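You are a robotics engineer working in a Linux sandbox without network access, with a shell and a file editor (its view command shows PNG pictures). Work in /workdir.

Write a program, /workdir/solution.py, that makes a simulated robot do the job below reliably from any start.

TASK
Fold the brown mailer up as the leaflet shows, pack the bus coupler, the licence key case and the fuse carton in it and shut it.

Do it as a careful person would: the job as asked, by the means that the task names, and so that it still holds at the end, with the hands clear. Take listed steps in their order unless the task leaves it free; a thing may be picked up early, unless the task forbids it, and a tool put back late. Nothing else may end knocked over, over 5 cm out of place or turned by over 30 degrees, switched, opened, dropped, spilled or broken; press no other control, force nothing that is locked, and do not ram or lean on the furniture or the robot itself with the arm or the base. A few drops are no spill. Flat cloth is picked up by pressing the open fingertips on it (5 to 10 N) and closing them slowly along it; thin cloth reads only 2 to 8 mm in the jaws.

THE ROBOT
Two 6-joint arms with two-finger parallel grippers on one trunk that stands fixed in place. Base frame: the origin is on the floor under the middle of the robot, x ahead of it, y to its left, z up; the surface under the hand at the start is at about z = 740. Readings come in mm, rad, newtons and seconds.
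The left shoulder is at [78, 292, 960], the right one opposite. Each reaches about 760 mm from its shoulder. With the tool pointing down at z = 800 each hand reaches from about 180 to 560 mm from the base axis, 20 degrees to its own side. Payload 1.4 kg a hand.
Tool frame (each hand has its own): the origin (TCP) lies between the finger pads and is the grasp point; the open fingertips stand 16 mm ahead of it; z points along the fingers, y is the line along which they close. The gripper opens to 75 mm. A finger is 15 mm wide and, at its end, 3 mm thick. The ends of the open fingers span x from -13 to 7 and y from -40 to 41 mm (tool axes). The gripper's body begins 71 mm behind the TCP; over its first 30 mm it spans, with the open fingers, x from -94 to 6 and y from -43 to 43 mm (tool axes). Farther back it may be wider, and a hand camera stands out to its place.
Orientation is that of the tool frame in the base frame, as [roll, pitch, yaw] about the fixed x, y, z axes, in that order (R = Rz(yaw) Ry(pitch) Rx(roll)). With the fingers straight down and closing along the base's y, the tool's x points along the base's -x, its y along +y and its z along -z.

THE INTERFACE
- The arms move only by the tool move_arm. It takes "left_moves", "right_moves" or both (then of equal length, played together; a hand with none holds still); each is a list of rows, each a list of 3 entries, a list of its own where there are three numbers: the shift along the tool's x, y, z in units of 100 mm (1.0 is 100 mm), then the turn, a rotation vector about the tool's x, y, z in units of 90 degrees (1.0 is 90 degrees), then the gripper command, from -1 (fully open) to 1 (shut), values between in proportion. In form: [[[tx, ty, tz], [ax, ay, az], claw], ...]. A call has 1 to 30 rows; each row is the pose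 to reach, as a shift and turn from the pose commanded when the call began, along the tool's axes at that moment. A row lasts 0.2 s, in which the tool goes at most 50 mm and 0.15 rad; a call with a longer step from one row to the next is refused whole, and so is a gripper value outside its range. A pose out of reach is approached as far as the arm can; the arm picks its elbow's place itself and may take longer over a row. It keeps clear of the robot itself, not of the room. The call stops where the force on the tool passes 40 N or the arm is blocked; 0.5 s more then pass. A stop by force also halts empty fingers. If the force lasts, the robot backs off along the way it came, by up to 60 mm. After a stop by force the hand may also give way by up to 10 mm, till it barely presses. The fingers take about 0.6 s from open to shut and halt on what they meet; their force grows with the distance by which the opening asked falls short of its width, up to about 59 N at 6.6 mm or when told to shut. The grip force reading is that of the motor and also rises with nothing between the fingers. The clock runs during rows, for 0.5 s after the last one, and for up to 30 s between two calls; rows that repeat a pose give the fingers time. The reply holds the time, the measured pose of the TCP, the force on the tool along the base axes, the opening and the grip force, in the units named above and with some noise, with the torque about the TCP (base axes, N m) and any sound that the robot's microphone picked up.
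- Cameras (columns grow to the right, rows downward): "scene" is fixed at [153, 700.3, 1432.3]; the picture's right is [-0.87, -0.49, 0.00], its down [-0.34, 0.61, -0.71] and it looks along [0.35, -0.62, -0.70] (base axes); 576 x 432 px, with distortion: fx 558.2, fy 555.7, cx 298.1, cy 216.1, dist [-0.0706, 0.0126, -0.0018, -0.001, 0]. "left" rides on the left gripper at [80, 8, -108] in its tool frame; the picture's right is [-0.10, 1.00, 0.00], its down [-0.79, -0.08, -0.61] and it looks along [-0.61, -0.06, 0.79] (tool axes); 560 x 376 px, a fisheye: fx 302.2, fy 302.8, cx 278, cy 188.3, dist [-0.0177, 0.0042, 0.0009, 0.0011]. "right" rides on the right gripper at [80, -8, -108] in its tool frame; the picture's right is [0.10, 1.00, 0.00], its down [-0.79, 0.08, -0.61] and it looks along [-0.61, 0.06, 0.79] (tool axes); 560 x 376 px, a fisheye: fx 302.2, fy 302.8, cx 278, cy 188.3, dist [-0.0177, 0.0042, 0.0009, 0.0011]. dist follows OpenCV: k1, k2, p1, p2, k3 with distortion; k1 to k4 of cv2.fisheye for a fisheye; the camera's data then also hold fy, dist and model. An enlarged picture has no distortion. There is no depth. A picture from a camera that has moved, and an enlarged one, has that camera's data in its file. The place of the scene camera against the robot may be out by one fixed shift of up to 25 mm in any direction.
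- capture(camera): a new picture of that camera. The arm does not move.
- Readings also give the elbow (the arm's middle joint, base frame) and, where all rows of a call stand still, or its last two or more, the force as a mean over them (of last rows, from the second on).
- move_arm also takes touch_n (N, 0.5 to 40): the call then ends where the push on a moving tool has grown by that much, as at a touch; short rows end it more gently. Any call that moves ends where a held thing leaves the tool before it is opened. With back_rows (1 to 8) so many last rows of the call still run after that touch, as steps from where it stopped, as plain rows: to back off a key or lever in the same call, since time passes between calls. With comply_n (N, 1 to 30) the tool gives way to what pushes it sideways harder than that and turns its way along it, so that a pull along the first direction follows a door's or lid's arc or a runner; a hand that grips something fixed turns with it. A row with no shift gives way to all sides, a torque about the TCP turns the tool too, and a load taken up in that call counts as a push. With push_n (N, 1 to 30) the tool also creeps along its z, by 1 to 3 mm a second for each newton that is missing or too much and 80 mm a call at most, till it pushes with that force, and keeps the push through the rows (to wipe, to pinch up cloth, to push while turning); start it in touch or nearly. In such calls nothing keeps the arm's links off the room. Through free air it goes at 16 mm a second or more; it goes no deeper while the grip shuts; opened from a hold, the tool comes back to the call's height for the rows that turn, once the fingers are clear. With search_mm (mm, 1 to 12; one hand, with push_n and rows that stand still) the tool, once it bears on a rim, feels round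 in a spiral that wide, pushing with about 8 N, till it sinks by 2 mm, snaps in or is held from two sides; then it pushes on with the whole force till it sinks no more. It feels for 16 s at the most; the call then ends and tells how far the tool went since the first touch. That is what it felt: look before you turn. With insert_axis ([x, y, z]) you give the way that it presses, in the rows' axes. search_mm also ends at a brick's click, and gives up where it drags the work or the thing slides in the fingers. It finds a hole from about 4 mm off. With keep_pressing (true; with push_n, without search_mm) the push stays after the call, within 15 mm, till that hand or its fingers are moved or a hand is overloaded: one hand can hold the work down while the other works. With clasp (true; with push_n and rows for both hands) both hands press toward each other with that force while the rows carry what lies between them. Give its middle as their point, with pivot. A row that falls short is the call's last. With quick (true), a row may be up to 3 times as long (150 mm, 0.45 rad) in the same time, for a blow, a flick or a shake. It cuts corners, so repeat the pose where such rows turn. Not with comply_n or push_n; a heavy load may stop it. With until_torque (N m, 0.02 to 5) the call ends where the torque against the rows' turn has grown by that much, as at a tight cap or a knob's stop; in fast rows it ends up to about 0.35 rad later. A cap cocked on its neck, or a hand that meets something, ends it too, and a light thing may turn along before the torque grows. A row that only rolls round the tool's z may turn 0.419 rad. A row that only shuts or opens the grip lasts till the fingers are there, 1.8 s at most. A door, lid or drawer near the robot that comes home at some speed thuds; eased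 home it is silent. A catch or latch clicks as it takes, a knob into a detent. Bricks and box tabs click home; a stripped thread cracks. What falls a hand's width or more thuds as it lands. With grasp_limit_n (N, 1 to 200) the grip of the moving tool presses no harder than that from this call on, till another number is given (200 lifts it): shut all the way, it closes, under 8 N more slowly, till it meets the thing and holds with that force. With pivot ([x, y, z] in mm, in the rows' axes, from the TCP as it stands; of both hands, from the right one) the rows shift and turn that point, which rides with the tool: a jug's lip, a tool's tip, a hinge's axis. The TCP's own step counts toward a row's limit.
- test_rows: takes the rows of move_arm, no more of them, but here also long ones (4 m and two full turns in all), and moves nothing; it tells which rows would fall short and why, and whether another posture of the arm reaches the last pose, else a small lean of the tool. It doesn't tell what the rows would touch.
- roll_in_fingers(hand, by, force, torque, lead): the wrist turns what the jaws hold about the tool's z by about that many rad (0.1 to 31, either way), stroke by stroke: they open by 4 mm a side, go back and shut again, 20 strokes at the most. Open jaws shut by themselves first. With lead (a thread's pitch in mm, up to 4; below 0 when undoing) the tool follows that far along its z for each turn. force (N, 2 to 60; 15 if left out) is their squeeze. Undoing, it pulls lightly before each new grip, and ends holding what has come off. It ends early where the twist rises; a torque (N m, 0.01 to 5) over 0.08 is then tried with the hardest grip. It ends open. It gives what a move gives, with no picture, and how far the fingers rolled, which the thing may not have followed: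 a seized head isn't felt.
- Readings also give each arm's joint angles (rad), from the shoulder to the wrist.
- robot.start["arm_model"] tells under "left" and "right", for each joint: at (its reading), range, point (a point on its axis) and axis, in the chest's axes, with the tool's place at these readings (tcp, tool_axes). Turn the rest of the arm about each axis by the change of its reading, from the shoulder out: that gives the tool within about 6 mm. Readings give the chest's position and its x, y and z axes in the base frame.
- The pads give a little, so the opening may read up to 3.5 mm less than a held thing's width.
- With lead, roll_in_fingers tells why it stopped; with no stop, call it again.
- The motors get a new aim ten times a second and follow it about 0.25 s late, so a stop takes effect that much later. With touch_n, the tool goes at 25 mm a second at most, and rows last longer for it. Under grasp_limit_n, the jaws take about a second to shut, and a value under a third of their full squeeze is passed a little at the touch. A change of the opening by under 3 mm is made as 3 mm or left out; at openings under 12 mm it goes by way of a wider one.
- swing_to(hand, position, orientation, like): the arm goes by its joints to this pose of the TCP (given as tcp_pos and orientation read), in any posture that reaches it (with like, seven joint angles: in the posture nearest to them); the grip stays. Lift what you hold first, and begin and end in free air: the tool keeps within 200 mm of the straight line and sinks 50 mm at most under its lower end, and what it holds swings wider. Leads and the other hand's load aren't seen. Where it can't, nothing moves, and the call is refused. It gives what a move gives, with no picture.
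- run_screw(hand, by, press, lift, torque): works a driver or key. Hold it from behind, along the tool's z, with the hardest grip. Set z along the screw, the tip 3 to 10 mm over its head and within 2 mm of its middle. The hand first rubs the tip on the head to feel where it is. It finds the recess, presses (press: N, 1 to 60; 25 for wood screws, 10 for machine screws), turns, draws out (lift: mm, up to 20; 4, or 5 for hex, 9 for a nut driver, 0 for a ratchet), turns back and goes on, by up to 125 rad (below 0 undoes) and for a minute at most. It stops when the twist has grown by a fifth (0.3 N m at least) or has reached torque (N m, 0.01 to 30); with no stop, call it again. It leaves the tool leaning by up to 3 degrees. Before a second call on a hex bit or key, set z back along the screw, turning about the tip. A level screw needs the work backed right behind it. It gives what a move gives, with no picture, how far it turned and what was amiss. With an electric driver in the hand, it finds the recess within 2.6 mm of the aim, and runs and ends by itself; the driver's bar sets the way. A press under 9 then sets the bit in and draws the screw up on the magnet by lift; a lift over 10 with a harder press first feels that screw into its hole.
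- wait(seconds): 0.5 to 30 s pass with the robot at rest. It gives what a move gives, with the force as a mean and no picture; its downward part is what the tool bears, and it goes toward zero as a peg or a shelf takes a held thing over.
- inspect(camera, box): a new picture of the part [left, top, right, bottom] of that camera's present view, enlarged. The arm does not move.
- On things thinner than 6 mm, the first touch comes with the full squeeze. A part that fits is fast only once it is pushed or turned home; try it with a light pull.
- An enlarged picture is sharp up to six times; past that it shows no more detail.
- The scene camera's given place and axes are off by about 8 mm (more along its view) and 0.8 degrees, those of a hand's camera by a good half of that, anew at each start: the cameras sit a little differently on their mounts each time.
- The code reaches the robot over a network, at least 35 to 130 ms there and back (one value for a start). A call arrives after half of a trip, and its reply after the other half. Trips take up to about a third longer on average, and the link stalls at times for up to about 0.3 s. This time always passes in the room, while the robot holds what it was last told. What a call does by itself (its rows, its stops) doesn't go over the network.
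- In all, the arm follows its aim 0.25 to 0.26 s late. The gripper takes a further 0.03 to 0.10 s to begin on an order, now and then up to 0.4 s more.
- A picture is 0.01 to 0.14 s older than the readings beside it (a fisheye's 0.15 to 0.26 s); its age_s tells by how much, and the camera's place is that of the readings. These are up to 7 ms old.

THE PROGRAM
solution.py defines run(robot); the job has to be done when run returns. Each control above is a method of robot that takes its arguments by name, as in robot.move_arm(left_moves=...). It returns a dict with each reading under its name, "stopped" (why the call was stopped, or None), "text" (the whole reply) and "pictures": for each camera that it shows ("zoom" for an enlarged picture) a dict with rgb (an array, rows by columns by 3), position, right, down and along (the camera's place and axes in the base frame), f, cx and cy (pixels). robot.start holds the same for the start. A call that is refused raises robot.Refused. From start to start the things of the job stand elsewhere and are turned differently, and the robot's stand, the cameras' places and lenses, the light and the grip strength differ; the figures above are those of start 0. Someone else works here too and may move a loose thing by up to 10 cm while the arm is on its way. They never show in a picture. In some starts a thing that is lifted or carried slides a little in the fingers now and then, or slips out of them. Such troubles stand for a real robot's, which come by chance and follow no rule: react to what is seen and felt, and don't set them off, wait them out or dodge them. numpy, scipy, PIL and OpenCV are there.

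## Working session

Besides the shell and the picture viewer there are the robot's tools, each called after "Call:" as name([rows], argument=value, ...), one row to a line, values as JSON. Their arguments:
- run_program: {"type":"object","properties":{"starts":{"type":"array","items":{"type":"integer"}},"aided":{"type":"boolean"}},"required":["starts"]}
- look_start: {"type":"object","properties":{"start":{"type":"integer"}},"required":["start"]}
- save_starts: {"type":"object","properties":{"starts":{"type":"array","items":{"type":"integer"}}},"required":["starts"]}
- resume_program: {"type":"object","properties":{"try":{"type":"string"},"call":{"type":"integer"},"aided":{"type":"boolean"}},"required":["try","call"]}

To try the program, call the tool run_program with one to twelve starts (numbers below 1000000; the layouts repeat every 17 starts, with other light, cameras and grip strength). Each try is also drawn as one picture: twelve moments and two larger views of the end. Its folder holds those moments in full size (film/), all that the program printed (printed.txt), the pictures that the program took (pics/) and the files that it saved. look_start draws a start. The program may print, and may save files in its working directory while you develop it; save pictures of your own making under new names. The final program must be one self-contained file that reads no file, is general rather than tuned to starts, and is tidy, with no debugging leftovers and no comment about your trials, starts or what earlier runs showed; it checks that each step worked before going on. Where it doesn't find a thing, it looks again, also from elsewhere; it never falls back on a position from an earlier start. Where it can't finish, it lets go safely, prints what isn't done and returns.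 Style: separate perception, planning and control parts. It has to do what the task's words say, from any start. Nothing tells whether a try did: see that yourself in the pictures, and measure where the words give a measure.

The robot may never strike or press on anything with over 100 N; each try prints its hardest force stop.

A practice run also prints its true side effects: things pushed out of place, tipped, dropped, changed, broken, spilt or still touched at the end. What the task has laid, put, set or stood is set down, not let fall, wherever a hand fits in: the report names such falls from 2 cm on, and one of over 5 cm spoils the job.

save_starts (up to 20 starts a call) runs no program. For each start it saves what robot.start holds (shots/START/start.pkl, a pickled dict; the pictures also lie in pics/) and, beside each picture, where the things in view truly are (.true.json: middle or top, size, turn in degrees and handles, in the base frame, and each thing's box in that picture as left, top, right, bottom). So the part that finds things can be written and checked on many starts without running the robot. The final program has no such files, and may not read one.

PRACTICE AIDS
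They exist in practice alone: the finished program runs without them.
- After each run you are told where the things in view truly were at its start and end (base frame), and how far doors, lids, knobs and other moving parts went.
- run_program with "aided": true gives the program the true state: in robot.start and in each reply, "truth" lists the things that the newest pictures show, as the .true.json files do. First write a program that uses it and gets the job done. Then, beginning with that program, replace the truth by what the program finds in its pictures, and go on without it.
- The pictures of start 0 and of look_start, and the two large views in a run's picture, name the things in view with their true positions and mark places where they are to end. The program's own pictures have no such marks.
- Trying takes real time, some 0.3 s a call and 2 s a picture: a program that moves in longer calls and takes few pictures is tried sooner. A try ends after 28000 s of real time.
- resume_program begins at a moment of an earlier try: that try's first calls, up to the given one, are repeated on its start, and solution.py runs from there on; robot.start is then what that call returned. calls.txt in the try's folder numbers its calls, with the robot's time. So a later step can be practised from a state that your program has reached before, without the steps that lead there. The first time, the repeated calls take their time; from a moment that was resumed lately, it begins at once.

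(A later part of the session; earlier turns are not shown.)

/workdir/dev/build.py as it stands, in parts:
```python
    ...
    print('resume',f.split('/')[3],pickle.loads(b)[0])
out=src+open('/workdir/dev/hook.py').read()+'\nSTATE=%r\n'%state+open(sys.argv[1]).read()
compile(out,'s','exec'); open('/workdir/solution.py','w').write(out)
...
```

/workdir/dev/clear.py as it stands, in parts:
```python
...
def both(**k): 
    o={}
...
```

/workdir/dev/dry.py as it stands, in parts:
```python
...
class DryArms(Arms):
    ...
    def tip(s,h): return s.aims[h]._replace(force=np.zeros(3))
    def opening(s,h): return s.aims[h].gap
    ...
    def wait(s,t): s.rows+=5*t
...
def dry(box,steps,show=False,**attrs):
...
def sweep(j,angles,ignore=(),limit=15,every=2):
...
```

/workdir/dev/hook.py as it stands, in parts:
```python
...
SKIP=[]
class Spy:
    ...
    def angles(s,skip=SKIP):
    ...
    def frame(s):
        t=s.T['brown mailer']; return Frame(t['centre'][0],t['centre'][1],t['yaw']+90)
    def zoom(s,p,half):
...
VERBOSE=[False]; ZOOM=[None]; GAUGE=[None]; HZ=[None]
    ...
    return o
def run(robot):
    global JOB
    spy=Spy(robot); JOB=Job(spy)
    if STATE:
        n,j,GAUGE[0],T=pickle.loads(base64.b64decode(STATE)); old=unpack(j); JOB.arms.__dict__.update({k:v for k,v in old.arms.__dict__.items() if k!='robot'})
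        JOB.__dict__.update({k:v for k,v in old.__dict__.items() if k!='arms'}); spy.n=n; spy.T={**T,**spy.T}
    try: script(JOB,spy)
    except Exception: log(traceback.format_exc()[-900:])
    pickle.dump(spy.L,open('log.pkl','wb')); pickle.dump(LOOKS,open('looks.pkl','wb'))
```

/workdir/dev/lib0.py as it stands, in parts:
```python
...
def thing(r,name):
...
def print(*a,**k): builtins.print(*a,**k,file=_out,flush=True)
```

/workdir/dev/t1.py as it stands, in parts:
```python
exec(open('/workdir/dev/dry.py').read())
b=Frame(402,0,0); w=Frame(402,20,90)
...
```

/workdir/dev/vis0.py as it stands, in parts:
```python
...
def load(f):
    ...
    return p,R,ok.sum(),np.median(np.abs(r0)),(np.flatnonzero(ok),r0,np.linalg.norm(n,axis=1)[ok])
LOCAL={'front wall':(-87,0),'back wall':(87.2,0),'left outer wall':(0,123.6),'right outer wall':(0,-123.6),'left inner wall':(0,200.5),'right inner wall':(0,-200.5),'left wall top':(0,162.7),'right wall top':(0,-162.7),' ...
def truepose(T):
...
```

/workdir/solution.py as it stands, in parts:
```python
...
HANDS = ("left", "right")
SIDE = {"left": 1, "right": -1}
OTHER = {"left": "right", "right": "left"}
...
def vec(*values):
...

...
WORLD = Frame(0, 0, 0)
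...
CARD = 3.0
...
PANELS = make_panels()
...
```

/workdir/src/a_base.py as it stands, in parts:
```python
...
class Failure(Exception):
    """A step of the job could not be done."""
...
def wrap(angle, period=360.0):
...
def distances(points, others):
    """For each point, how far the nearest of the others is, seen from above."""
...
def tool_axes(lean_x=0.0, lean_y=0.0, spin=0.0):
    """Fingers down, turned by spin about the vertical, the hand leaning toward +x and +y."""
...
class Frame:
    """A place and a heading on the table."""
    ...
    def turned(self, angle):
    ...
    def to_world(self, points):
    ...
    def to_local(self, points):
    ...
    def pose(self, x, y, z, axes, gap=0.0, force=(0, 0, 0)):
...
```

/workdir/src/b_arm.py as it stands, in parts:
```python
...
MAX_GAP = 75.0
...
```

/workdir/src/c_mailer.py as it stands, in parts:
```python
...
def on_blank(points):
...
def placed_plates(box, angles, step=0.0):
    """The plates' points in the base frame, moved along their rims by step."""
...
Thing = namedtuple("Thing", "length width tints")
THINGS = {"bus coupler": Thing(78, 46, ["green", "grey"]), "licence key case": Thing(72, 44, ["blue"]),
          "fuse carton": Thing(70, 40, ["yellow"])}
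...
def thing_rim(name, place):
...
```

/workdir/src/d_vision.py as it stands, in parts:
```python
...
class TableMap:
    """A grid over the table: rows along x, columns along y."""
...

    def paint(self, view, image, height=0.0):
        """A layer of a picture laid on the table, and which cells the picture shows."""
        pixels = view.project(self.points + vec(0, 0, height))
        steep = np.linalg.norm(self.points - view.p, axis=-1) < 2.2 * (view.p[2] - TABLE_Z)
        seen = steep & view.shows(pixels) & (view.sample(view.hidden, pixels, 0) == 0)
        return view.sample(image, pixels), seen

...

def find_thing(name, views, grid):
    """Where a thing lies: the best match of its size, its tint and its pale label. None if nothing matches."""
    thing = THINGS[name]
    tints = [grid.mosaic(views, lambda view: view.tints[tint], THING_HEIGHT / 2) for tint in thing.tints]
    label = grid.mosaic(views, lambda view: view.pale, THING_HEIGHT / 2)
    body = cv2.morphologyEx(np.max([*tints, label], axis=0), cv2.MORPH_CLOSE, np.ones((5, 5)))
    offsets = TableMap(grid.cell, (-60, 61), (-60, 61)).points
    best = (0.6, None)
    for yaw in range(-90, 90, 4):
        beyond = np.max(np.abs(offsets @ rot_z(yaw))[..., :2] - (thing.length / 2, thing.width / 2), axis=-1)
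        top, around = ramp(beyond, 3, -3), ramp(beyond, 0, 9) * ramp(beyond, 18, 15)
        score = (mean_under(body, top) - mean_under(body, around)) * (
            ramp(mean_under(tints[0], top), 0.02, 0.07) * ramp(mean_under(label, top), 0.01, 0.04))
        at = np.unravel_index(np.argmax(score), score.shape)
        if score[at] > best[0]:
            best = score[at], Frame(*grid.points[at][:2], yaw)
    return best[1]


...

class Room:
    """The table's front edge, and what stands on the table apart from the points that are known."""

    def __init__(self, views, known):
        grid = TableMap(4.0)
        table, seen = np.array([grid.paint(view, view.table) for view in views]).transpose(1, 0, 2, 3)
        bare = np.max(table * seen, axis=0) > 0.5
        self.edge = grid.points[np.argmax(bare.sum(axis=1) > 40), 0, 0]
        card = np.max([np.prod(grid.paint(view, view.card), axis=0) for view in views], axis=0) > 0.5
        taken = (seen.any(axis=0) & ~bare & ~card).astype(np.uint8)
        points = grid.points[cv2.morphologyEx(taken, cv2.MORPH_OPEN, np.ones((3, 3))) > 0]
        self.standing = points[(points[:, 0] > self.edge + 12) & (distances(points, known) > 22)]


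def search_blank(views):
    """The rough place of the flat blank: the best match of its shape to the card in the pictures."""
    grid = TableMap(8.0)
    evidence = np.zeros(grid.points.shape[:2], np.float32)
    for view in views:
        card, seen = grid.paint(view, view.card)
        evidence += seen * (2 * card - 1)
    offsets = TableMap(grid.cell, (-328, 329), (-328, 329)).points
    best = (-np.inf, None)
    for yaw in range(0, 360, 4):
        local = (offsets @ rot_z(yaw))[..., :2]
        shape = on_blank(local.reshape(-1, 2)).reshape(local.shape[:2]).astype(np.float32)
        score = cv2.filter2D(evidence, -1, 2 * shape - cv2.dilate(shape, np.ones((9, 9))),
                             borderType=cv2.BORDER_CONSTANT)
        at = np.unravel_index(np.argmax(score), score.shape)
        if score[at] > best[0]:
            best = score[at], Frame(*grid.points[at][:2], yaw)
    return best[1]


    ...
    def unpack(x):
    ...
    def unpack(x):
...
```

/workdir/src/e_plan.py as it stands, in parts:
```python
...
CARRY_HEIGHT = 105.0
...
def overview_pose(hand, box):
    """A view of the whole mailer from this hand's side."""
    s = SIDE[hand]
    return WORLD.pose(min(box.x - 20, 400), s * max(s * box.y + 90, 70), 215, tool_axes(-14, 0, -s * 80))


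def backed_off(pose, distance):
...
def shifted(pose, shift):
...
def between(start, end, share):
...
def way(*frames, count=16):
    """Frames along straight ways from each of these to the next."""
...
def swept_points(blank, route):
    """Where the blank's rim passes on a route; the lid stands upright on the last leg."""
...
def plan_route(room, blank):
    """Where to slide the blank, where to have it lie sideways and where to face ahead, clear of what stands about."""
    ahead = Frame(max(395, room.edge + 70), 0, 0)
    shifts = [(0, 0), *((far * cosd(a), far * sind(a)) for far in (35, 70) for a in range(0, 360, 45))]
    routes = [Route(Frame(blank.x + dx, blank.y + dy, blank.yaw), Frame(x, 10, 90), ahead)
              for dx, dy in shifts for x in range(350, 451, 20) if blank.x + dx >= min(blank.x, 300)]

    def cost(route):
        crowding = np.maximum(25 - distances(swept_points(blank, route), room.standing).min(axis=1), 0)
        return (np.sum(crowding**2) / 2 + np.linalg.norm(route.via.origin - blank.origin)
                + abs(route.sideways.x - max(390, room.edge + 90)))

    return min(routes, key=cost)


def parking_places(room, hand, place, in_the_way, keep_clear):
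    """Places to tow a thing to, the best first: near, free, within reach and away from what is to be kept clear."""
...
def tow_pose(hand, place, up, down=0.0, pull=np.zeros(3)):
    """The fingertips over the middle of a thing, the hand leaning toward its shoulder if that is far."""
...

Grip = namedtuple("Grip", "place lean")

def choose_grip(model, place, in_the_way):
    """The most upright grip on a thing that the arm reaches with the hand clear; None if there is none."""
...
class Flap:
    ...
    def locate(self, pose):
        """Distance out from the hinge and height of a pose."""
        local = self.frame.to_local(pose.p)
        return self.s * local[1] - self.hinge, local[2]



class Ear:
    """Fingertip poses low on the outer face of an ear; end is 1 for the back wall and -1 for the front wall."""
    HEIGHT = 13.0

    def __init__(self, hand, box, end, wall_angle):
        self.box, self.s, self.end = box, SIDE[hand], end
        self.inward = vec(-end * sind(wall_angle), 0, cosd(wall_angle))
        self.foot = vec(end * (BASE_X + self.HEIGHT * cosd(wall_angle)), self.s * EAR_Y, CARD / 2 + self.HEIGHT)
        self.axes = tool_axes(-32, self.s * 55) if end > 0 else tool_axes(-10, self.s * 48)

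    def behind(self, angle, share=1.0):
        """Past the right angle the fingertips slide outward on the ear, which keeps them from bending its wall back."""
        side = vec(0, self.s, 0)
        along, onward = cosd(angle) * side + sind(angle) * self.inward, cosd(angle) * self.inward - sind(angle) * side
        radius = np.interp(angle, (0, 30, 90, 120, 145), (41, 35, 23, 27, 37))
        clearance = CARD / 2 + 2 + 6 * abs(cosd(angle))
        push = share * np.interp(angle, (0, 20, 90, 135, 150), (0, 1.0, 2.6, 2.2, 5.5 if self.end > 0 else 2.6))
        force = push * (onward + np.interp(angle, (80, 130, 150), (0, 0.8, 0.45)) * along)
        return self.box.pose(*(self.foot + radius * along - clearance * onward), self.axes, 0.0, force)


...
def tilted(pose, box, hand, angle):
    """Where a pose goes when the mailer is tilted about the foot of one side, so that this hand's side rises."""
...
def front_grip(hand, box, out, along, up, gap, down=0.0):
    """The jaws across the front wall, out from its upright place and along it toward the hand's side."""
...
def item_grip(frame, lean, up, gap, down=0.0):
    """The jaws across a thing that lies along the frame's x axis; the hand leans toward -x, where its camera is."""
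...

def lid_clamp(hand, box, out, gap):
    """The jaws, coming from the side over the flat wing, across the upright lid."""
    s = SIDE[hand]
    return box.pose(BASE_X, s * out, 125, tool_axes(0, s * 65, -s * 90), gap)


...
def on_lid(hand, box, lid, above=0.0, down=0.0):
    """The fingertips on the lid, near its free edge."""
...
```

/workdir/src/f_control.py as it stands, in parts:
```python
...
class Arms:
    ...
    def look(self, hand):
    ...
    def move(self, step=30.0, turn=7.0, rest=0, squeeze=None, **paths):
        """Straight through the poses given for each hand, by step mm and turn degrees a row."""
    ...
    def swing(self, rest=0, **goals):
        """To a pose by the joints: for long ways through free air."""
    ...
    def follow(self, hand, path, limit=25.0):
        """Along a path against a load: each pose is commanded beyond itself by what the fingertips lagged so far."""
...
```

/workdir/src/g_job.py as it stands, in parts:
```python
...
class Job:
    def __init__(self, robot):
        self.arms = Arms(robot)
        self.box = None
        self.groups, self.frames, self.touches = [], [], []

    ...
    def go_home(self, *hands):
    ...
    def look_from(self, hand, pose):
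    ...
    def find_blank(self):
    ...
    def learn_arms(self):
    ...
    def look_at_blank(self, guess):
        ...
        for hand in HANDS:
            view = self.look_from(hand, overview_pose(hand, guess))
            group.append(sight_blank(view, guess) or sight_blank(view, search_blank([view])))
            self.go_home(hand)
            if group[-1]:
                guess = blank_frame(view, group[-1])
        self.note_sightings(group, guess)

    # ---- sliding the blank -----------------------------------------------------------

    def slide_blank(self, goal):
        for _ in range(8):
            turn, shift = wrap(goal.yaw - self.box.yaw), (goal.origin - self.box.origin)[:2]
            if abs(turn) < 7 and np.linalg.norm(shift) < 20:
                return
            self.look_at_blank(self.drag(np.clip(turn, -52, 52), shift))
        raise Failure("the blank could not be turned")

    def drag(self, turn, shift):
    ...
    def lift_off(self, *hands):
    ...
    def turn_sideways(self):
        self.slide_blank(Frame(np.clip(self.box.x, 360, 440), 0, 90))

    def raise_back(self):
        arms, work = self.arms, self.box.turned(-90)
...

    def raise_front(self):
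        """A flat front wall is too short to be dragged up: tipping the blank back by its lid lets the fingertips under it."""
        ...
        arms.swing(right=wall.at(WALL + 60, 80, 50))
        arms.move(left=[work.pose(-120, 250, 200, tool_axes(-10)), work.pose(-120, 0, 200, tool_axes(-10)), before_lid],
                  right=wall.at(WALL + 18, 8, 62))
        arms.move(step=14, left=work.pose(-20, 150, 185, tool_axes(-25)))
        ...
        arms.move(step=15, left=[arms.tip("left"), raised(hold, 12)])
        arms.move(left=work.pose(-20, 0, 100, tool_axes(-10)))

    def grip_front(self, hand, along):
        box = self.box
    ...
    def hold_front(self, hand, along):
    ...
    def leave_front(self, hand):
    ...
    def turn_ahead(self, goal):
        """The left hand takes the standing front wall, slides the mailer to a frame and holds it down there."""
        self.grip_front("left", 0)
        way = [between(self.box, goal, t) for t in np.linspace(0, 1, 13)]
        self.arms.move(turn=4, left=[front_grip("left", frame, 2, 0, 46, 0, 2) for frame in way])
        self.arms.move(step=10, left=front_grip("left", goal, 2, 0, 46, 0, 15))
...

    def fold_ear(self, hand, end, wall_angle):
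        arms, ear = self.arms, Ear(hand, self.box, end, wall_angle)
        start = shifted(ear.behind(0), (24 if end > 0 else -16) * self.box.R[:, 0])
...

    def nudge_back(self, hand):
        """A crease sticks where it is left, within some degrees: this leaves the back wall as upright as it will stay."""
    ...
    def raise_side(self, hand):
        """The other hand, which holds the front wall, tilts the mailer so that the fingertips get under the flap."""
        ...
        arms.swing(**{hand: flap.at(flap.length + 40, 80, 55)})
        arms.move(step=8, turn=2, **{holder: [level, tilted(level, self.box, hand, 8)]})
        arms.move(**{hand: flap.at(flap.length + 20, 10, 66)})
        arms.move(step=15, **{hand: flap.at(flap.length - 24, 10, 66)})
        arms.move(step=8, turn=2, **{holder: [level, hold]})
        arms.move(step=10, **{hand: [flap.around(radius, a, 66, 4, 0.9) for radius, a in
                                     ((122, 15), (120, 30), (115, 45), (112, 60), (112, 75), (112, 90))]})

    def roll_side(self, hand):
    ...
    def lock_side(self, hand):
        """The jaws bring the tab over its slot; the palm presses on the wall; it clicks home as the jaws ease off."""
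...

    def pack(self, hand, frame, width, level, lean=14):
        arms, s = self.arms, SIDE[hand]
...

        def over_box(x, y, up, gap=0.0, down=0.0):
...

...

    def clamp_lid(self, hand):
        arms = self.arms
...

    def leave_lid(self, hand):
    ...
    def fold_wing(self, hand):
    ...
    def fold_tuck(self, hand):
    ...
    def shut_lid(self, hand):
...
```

```bash
cd /workdir; python3 - <<'E'
p='/workdir/src/d_vision.py'; s=open(p).read()
old=s[s.index("class Room:"):s.index("def search_blank")]
new='''class Room:
    """The table's front edge, and what stands on the table apart from the flat blank and the things to pack."""

    def __init__(self, views, blank, things):
        grid = TableMap(4.0)
        table, seen = np.array([grid.paint(view, view.table) for view in views]).transpose(1, 0, 2, 3)
        bare = np.max(table * seen, axis=0) > 0.5
        self.edge = grid.points[np.argmax(bare.sum(axis=1) > 40), 0, 0]
        taken = cv2.morphologyEx((seen.any(axis=0) & ~bare).astype(np.uint8), cv2.MORPH_OPEN, np.ones((3, 3)))
        points = grid.points[(taken > 0) & (grid.points[..., 0] > self.edge + 12)]
        known = np.vstack([*placed_plates(blank, {}), *(thing_rim(*thing) for thing in things.items())])
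        self.standing = points[~on_blank(blank.to_local(points)) & (distances(points, known) > 16)] + vec(0, 0, 45)


'''
s=s.replace(old,new)
s=s.replace('''    def paint(self, view''','''    @classmethod
    def around(cls, place):
        return cls(2.0, (place.x - 130, place.x + 130), (place.y - 130, place.y + 130))

    def paint(self, view''')
s=s.replace("def find_thing(name, views, grid):","def find_thing(name, views, grid, floor=0.0):").replace("view.tints[tint], THING_HEIGHT / 2)","view.tints[tint], floor + THING_HEIGHT / 2)").replace("view.pale, THING_HEIGHT / 2)","view.pale, floor + THING_HEIGHT / 2)")
s=s.replace("cv2.MORPH_CLOSE, np.ones((5, 5)))","cv2.MORPH_CLOSE, np.ones(2 * [int(15 / grid.cell)]))")
open(p,'w').write(s)

p='/workdir/src/e_plan.py'; s=open(p).read()
s=s.replace('''Frame(x, 10, 90), ahead)
              for dx, dy in shifts for x in range(350, 451, 20) if''','''Frame(x, y, 90), ahead)
              for dx, dy in shifts for x in range(350, 451, 20) for y in (10, -20) if''')
s=s.replace("+ abs(route.sideways.x - max(390, room.edge + 90)))","+ abs(route.sideways.x - max(390, room.edge + 90)) - route.sideways.y)")
s=s.replace('''Grip = namedtuple''','''def over_thing(hand, place):
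    return backed_off(tow_pose(hand, place, THING_HEIGHT), 110)._replace(gap=MAX_GAP)


def nearer_hand(place):
    return "left" if place.y > 0 else "right"


Grip = namedtuple''')
s=s.replace("def lid_clamp(",'''def over_box(hand, box, lean, x, y, up, gap=0.0, down=0.0):
    """The jaws with a thing that lies along the mailer, y toward the hand's side."""
    s = SIDE[hand]
    return item_grip(Frame(*box.to_world((x, s * y, 0))[:2], box.yaw - s * 90), lean, up, gap, down)


def lid_clamp(''')
s=s.replace("        return self.s * local[1] - self.hinge, local[2]\n\n\n\n","        return self.s * local[1] - self.hinge, local[2]\n\n\n")
s=s.replace("tool_axes(-14, 0, -s * 80))","tool_axes(-14, 0, -s * 80), MAX_GAP)")
open(p,'w').write(s)

p='/workdir/src/g_job.py'; s=open(p).read()
s=s.replace('''        self.box = None
        self.groups''','''        self.box = self.room = self.route = None
        self.angles = dict.fromkeys(PANELS, 0.0)
        self.things = {}
        self.groups''')
s=s.replace('''    # ---- sliding the blank -----------------------------------------------------------
''','''    def survey(self, *hands):
        views = []
        for poses in zip(*map(survey_poses, hands)):
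            self.arms.swing(rest=2, **dict(zip(hands, poses)))
            views += [self.arms.look(hand) for hand in hands]
        self.go_home(*hands)
        return views

    def find_things(self, *names):
        views = self.survey(*HANDS)
        for name in names:
            self.things[name] = find_thing(name, views, TableMap(3.0))
            if self.things[name] is None:
                raise Failure(f"the {name} was not found")
        return views

    def look_round(self):
        self.room = Room(self.find_things(*THINGS), self.box, self.things)
        self.route = plan_route(self.room, self.box)

    def approach(self, name, hand, hover):
        """Brings a hand over a thing and looks again; tells whether the thing lies about where it was expected."""
        expected = self.things[name]
        place = find_thing(name, [self.look_from(hand, hover)], TableMap.around(expected))
        if place is None:
            self.go_home(hand)
            self.find_things(name)
            return False
        self.things[name] = place
        return np.linalg.norm(place.origin - expected.origin) < 25 and abs(wrap(place.yaw - expected.yaw, 180)) < 15

    def observe(self, hand, **folded):
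        self.angles.update(folded)

    # ---- making room -----------------------------------------------------------------

    def mailer_points(self):
        return np.vstack(placed_plates(self.box, self.angles))

    def places_for(self, name, keep_clear):
        place = self.things[name]
        others = [thing_rim(*thing) for thing in self.things.items() if thing[0] != name]
        return parking_places(self.room, nearer_hand(place), place, np.vstack([self.mailer_points(), *others]), keep_clear)

    def tow(self, name, goal):
        """The fingertips press on a thing and draw it over the table."""
        arms, hand = self.arms, nearer_hand(self.things[name])
        if self.approach(name, hand, over_thing(hand, self.things[name])):
            start = self.things[name]
            pull = (goal.origin - start.origin) / max(np.linalg.norm(goal.origin - start.origin), 1)
            arms.move(**{hand: tow_pose(hand, start, 45)})
            arms.move(step=8, **{hand: [tow_pose(hand, start, THING_HEIGHT, down) for down in (0, 4)]})
            arms.move(step=10, **{hand: [tow_pose(hand, place, THING_HEIGHT, 4, pull) for place in way(start, goal, count=5)]})
            self.lift_off(hand)
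            self.things[name] = goal
            self.approach(name, hand, over_thing(hand, goal))
        self.go_home(hand)

    def clear_way(self):
        swept = swept_points(self.box, self.route).reshape(-1, 3)
        for name in THINGS:
            for margin in (25, 18, 12, 6):
                if distances(thing_rim(name, self.things[name]), swept).min() > margin:
                    break
                self.tow(name, self.places_for(name, swept)[0])

    # ---- sliding the blank -----------------------------------------------------------
''')
s=s.replace('''            self.look_at_blank(self.drag(np.clip(turn, -52, 52), shift))''','''            share = 1 / np.ceil(max(abs(turn) / 56, np.linalg.norm(shift) / 130))
            self.look_at_blank(self.drag(share * turn, share * shift))''')
s=s.replace('''        self.slide_blank(Frame(np.clip(self.box.x, 360, 440), 0, 90))''','''        self.slide_blank(self.route.via)
        self.slide_blank(self.route.sideways)''')
s=s.replace('''        arms.move(left=work.pose(-20, 0, 100, tool_axes(-10)))

''','''        arms.move(left=[work.pose(-45, 10, 100, tool_axes(-10)), *reversed(round_lid(work))])
        self.go_home("left")

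''')
s=s.replace('''left=[work.pose(-120, 250, 200, tool_axes(-10)), work.pose(-120, 0, 200, tool_axes(-10)), before_lid],
                  right=''','''left=[*round_lid(work), before_lid], right=''')
s=s.replace('''        self.grip_front("left", 0)
''','''        self.arms.move(left=round_lid(self.box.turned(-90)))
        self.grip_front("left", 0)
''')
s=s.replace('''        way = [between(self.box, goal, t) for t in np.linspace(0, 1, 13)]
        self.arms.move(turn=4, left=[front_grip("left", frame, 2, 0, 46, 0, 2) for frame in way])''','''        self.arms.move(turn=4, left=[front_grip("left", frame, 2, 0, 46, 0, 2) for frame in way(self.box, goal)])''')
s=s.replace("    def fold_ear(self, hand, end, wall_angle):\n        arms, ear = self.arms, Ear(hand, self.box, end, wall_angle)","    def fold_ear(self, hand, end):\n        arms, ear = self.arms, Ear(hand, self.box, end, 75 if end > 0 else 88)")
s=s.replace('''tilted(level, self.box, hand, 8)]})
        arms.move(**{hand: flap.at(flap.length + 20, 10, 66)})
        arms.move(step=15, **{hand: flap.at(flap.length - 24, 10, 66)})''','''tilted(level, self.box, hand, 12)]})
        arms.move(**{hand: flap.at(flap.length + 20, 28, 55)})
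        arms.move(step=15, **{hand: flap.at(flap.length - 24, 28, 55)})''')
s=s.replace('''flap.around(radius, a, 66, 4, 0.9) for radius, a in
                                     ((122, 15), (120, 30), (115, 45), (112, 60), (112, 75), (112, 90))]''','''flap.around(radius, a, np.interp(a, (15, 45), (55, 66)), 4, 0.9) for radius, a in
                                     ((122, 18), (120, 30), (115, 45), (112, 60), (112, 75), (112, 90))]''')
old=s[s.index("    def pack("):s.index("    def clamp_lid")]
new='''    def pick(self, name):
        """Tows the thing to where it can be gripped, if need be, and lifts it. Returns the hand and its lean."""
        arms, width = self.arms, THINGS[name].width
        for _ in range(8):
            hand, in_the_way = nearer_hand(self.things[name]), np.vstack([self.mailer_points(), self.room.standing])
            grip = choose_grip(arms.models[hand], self.things[name], in_the_way)
            if grip is None:
                self.tow(name, next(place for place in self.places_for(name, self.mailer_points()) if all(
                    choose_grip(arms.models[hand], place.turned(turn), in_the_way) for turn in (0, -15, 15))))
            elif self.approach(name, hand, item_grip(grip.place, grip.lean, CARRY_HEIGHT, MAX_GAP)):
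                seen, gap = self.things[name], min(width + 26, MAX_GAP)
                place = Frame(seen.x, seen.y, grip.place.yaw + wrap(seen.yaw - grip.place.yaw, 180))
                arms.move(**{hand: item_grip(place, grip.lean, 55, gap)})
                arms.follow(hand, [item_grip(place, grip.lean, up, gap) for up in (36, 22, 4)], 12)
                arms.move(squeeze=25, rest=6, **{hand: arms.aims[hand]._replace(gap=0.0)})
                if abs(arms.opening(hand) - width) < 6:
                    arms.move(step=20, **{hand: item_grip(place, grip.lean, CARRY_HEIGHT, 0)})
                    return hand, grip.lean
                arms.move(squeeze=200, rest=3, **{hand: arms.aims[hand]._replace(gap=MAX_GAP)})
                arms.move(**{hand: item_grip(place, grip.lean, CARRY_HEIGHT, MAX_GAP)})
        raise Failure(f"the {name} could not be picked up")

    def put_in(self, name, hand, lean, floor):
        arms, gap = self.arms, THINGS[name].width + 7

        def at(*place):
            return over_box(hand, self.box, lean, *place)

        arms.swing(**{hand: at(-30, 250, CARRY_HEIGHT)})
        arms.move(**{hand: [at(-22, 0, CARRY_HEIGHT), at(-2, 0, 100)]})
        arms.move(step=15, **{hand: at(-2, 0, floor + 14)})
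        arms.move(step=5, **{hand: at(-2, 0, floor + 4, 0, 3)})
        arms.move(rest=4, squeeze=200, **{hand: at(-2, 0, floor + 4, gap)})
        arms.move(step=20, **{hand: [at(-2, 0, 90, gap), at(-25, 0, CARRY_HEIGHT, gap)]})
        arms.move(**{hand: at(-30, 250, 130, gap)})

    def pack(self, name, floor):
        hand, lean = self.pick(name)
        self.put_in(name, hand, lean, floor)
        del self.things[name]
        return hand

'''
s=s.replace(old,new)
s+='''        self.press_lid(OTHER[hand], hand)

    def press_lid(self, hand, pincher):
        """One hand takes the lid over from the one that pinches it, and presses it home."""
        arms, box = self.arms, self.box
        arms.swing(**{hand: backed_off(on_lid(hand, box, 66, 20), 80)})
        arms.move(**{hand: on_lid(hand, box, 66, 15)})
        arms.move(step=5, **{hand: on_lid(hand, box, 68, 0, 2.5)})
        released = arms.tip(pincher)._replace(gap=MAX_GAP)
        arms.move(step=3, **{pincher: released})
        arms.move(**{pincher: [backed_off(released, 25), shifted(backed_off(released, 70), 60 * SIDE[pincher] * box.R[:, 1])]})
        arms.move(step=5, **{hand: [on_lid(hand, box, lid, 0, down) for lid, down in ((78, 3), (88, 3), (92, 4), (94, 8))]})
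        arms.wait(5)
        arms.move(step=3, **{hand: [on_lid(hand, box, 90), on_lid(hand, box, 90, 12)]})
        arms.move(**{hand: backed_off(on_lid(hand, box, 90, 40), 80)})
        self.go_home()
'''
open(p,'w').write(s)
p='/workdir/src/e_plan.py'; s=open(p).read()
s=s.replace("class Ear:",'''def round_lid(work):
    """The left hand's way round the upright lid to the middle of the mailer, while that lies sideways."""
    return [work.pose(-120, y, 200, tool_axes(-10)) for y in (250, 0)]


class Ear:''')
open(p,'w').write(s)
E
cat > dev/s1.py <<'E'
def name_of(n):
    n=n[13:].replace('wall top','top').replace('lid wing','wing').replace(' wall','').replace(' flap',''); return n
def true_angles(spy): return {name_of(n):t['now'] for n,t in spy.T.items() if 'now' in t}
def script(job,spy):
    a=job.arms
    def observe(hand,tag):
        s=SIDE[hand]; b=job.box; TAG[0]=tag
        for p in (overview_pose(hand,b),WORLD.pose(b.x-60,s*200,200,tool_axes(-10,s*22,-s*65),75.),WORLD.pose(b.x+10,s*230,190,tool_axes(0,s*35,-s*95),75.)): job.look_from(hand,p)
        job.go_home(hand); TAG[0]=''
        if GAUGE[0]: job.box=true_box(); job.angles.update(true_angles(spy))
        log(tag,'n',spy.n,'t %.0f'%a.reply['time'],job.box,spy.angles())
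    def things(): log({n.split()[-1]:(job.things[n],spy.T[n]['centre'][:2],spy.T[n]['yaw']) for n in job.things})
    job.find_blank(); job.learn_arms(); job.go_home(); TAG[0]='survey'; job.look_round(); log(job.box,job.route); things(); TAG[0]='tow'
    job.clear_way(); things(); TAG[0]=''
    job.turn_sideways(); set_gauge(); log([len(g) for g in job.groups]); checkpoint('side')
    job.raise_back(); observe('right','back'); checkpoint('back')
    job.raise_front(); observe('right','front'); checkpoint('front')
    job.turn_ahead(job.route.ahead); observe('right','ahead'); checkpoint('ahead')
    job.fold_ear('right',1); job.go_home('right'); observe('right','rbe'); job.fold_ear('right',-1); job.go_home('right'); job.leave_front('left'); observe('right','rfe')
    job.hold_front('right',50); observe('left','swap')
    job.fold_ear('left',1); job.fold_ear('left',-1); job.nudge_back('left'); job.go_home('left'); observe('left','ears'); checkpoint('ears')
    job.raise_side('left'); job.roll_side('left'); log(spy.angles(),job.lock_side('left')); job.go_home('left'); job.leave_front('right'); observe('left','left')
    job.hold_front('left',40); observe('right','swap2'); checkpoint('swap2'); job.nudge_back('right')
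    job.raise_side('right'); job.roll_side('right'); log(spy.angles(),job.lock_side('right')); job.go_home('right'); job.leave_front('left'); observe('right','sides'); checkpoint('sides')
    for i,n in enumerate(THINGS):
        TAG[0]='pick'; h=job.pack(n,CARD+16*i); job.go_home(h); observe(h,'in%d'%i); log(n,job.box.to_local(spy.T[n]['centre']))
    checkpoint('packed')
    job.clamp_lid('left'); job.fold_wing('right'); job.fold_tuck('right'); job.go_home('right'); job.leave_lid('left'); job.go_home('left'); observe('left','tuck'); checkpoint('tuck')
    job.hold_front('right',50); job.fold_wing('left'); job.leave_front('right'); job.go_home('left'); observe('right','flaps'); checkpoint('flaps')
    job.shut_lid('right'); observe('right','shut'); checkpoint('shut')
E
cat > dev/drys.py <<'E'
"""dry run of a dev script from a checkpoint: drys.py script [cpfile]"""
import sys,traceback,base64
exec(open('/workdir/dev/dry.py').read())
_h=open('/workdir/dev/hook.py').read(); exec(_h[_h.index('def pack('):_h.index('def run(')])
TAG=[''];SKIP=[];VERBOSE=[0];ZOOM=[0];HZ=[0]
def log(*a): pass
def checkpoint(n): pass
def set_gauge(): pass
n,j,G,T=pickle.load(open(sys.argv[2],'rb')); old=unpack(j); GAUGE=[G]
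class S:
    T=T; n=0
    def frame(s): t=T['brown mailer']; return Frame(t['centre'][0],t['centre'][1],t['yaw']+90)
    def __getattr__(s,k): return lambda *a,**kk: None
def true_box(): return job.box if job.box is not old.box else Frame(S().frame().x+G[0],S().frame().y+G[1],S().frame().yaw+G[2])
job=JOB=object.__new__(Job); job.__dict__.update(old.__dict__); job.arms=a=DryArms(); a.models,a.aims,a.sent,a.reply=old.arms.models,dict(old.arms.aims),dict(old.arms.sent),old.arms.reply
a.heard='click'; a.look=lambda h: None
exec(compile(open(sys.argv[1]).read(),sys.argv[1],'exec'))
try: script(job,S())
except Exception: print('dry:',traceback.format_exc().strip().split('\n')[-1])
print('dry %.0fs'%(a.rows*.2+a.calls*.6),{k:(float(v[0]),v[1]) for k,v in a.low.items()})
E
cat > dev/t2.py <<'E'
exec(open('/workdir/dev/dry.py').read())
def V(hand):
    def f(j):
        s=SIDE[hand]; b=j.box
        for p in (overview_pose(hand,b),WORLD.pose(b.x-60,s*200,200,tool_axes(-10,s*22,-s*65),75.),WORLD.pose(b.x+10,s*230,190,tool_axes(0,s*35,-s*95),75.)): j.arms.swing(**{hand:p})
        j.go_home(hand)
    return f
for b in (Frame(340,20,85),Frame(440,-30,95),Frame(390,10,90)):
    j=dry(b,['raise_back',V('right'),'raise_front',V('right'),lambda j:j.turn_ahead(Frame(395,0,0))])
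sweep(j,both(back=88,front=85)) if 0 else 0
j=dry(Frame(390,10,90),[V('right'),lambda j:j.arms.move(left=round_lid(j.box.turned(-90))),lambda j:j.arms.move(left=front_grip('left',j.box,14,0,110,60))]); sweep(j,both(back=100,front=85),limit=25)
for b in (Frame(380,15,5),Frame(420,-15,-5)):
    j=dry(b,[V('right'),lambda j:j.hold_front('left',40),lambda j:j.fold_ear('right',1),lambda j:j.fold_ear('right',-1),lambda j:j.nudge_back('right'),lambda j:j.raise_side('right'),lambda j:j.roll_side('right'),lambda j:j.lock_side('right'),lambda j:j.go_home('right'),lambda j:j.leave_front('left'),
      lambda j:j.put_in('bus coupler','right',14,3),lambda j:j.put_in('bus coupler','right',32,3),lambda j:j.clamp_lid('left'),lambda j:j.fold_wing('right'),lambda j:j.fold_tuck('right'),lambda j:j.leave_lid('left'),lambda j:j.shut_lid('right')])
j=dry(Frame(395,0,0),[lambda j:j.hold_front('left',0),V('right')]); sweep(j,both(back=90,front=88),ignore=('front',),limit=25)
E
python3 dev/t2.py
```

```text
(340.0, 20.0, 85.0 deg) 133s {('raise_front', 1332, 'right'): (np.float64(0.3), 186), ('raise_front', 1334, 'right'): (np.float64(0.19), 186), ('raise_front', 1338, 'right'): (np.float64(0.18), 189), ('crease', 1302, 'right'): (np.float64(0.18), 189)}
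(440.0, -30.0, 95.0 deg) 135s {('grip_front', 1348, 'left'): (np.float64(0.06), 317)}
(390.0, 10.0, 90.0 deg) 133s {}
(390.0, 10.0, 90.0 deg) 14s {}
  <lambda> 11 l    9 finger54-tuck table 182  |  hands 182 body-body
(380.0, 15.0, 5.0 deg) 269s {}
(420.0, -15.0, -5.0 deg) 269s {}
(395.0, 0.0, 0.0 deg) 18s {}
  hold_front 1354 l   13 finger78-left front ear table 15  |  hands 296 body-body
  f 5 r   35 finger12-tuck table 219  |  hands 16 finger60-body
```

```bash
cd /workdir; ls; wc -l src/*
```

```text
bak
dev
pics
runs
shots
solution.py
src
start0
tmp
  113 src/a_base.py
  112 src/b_arm.py
  141 src/c_mailer.py
  286 src/d_vision.py
  302 src/e_plan.py
  129 src/f_control.py
  451 src/g_job.py
 1534 total
```

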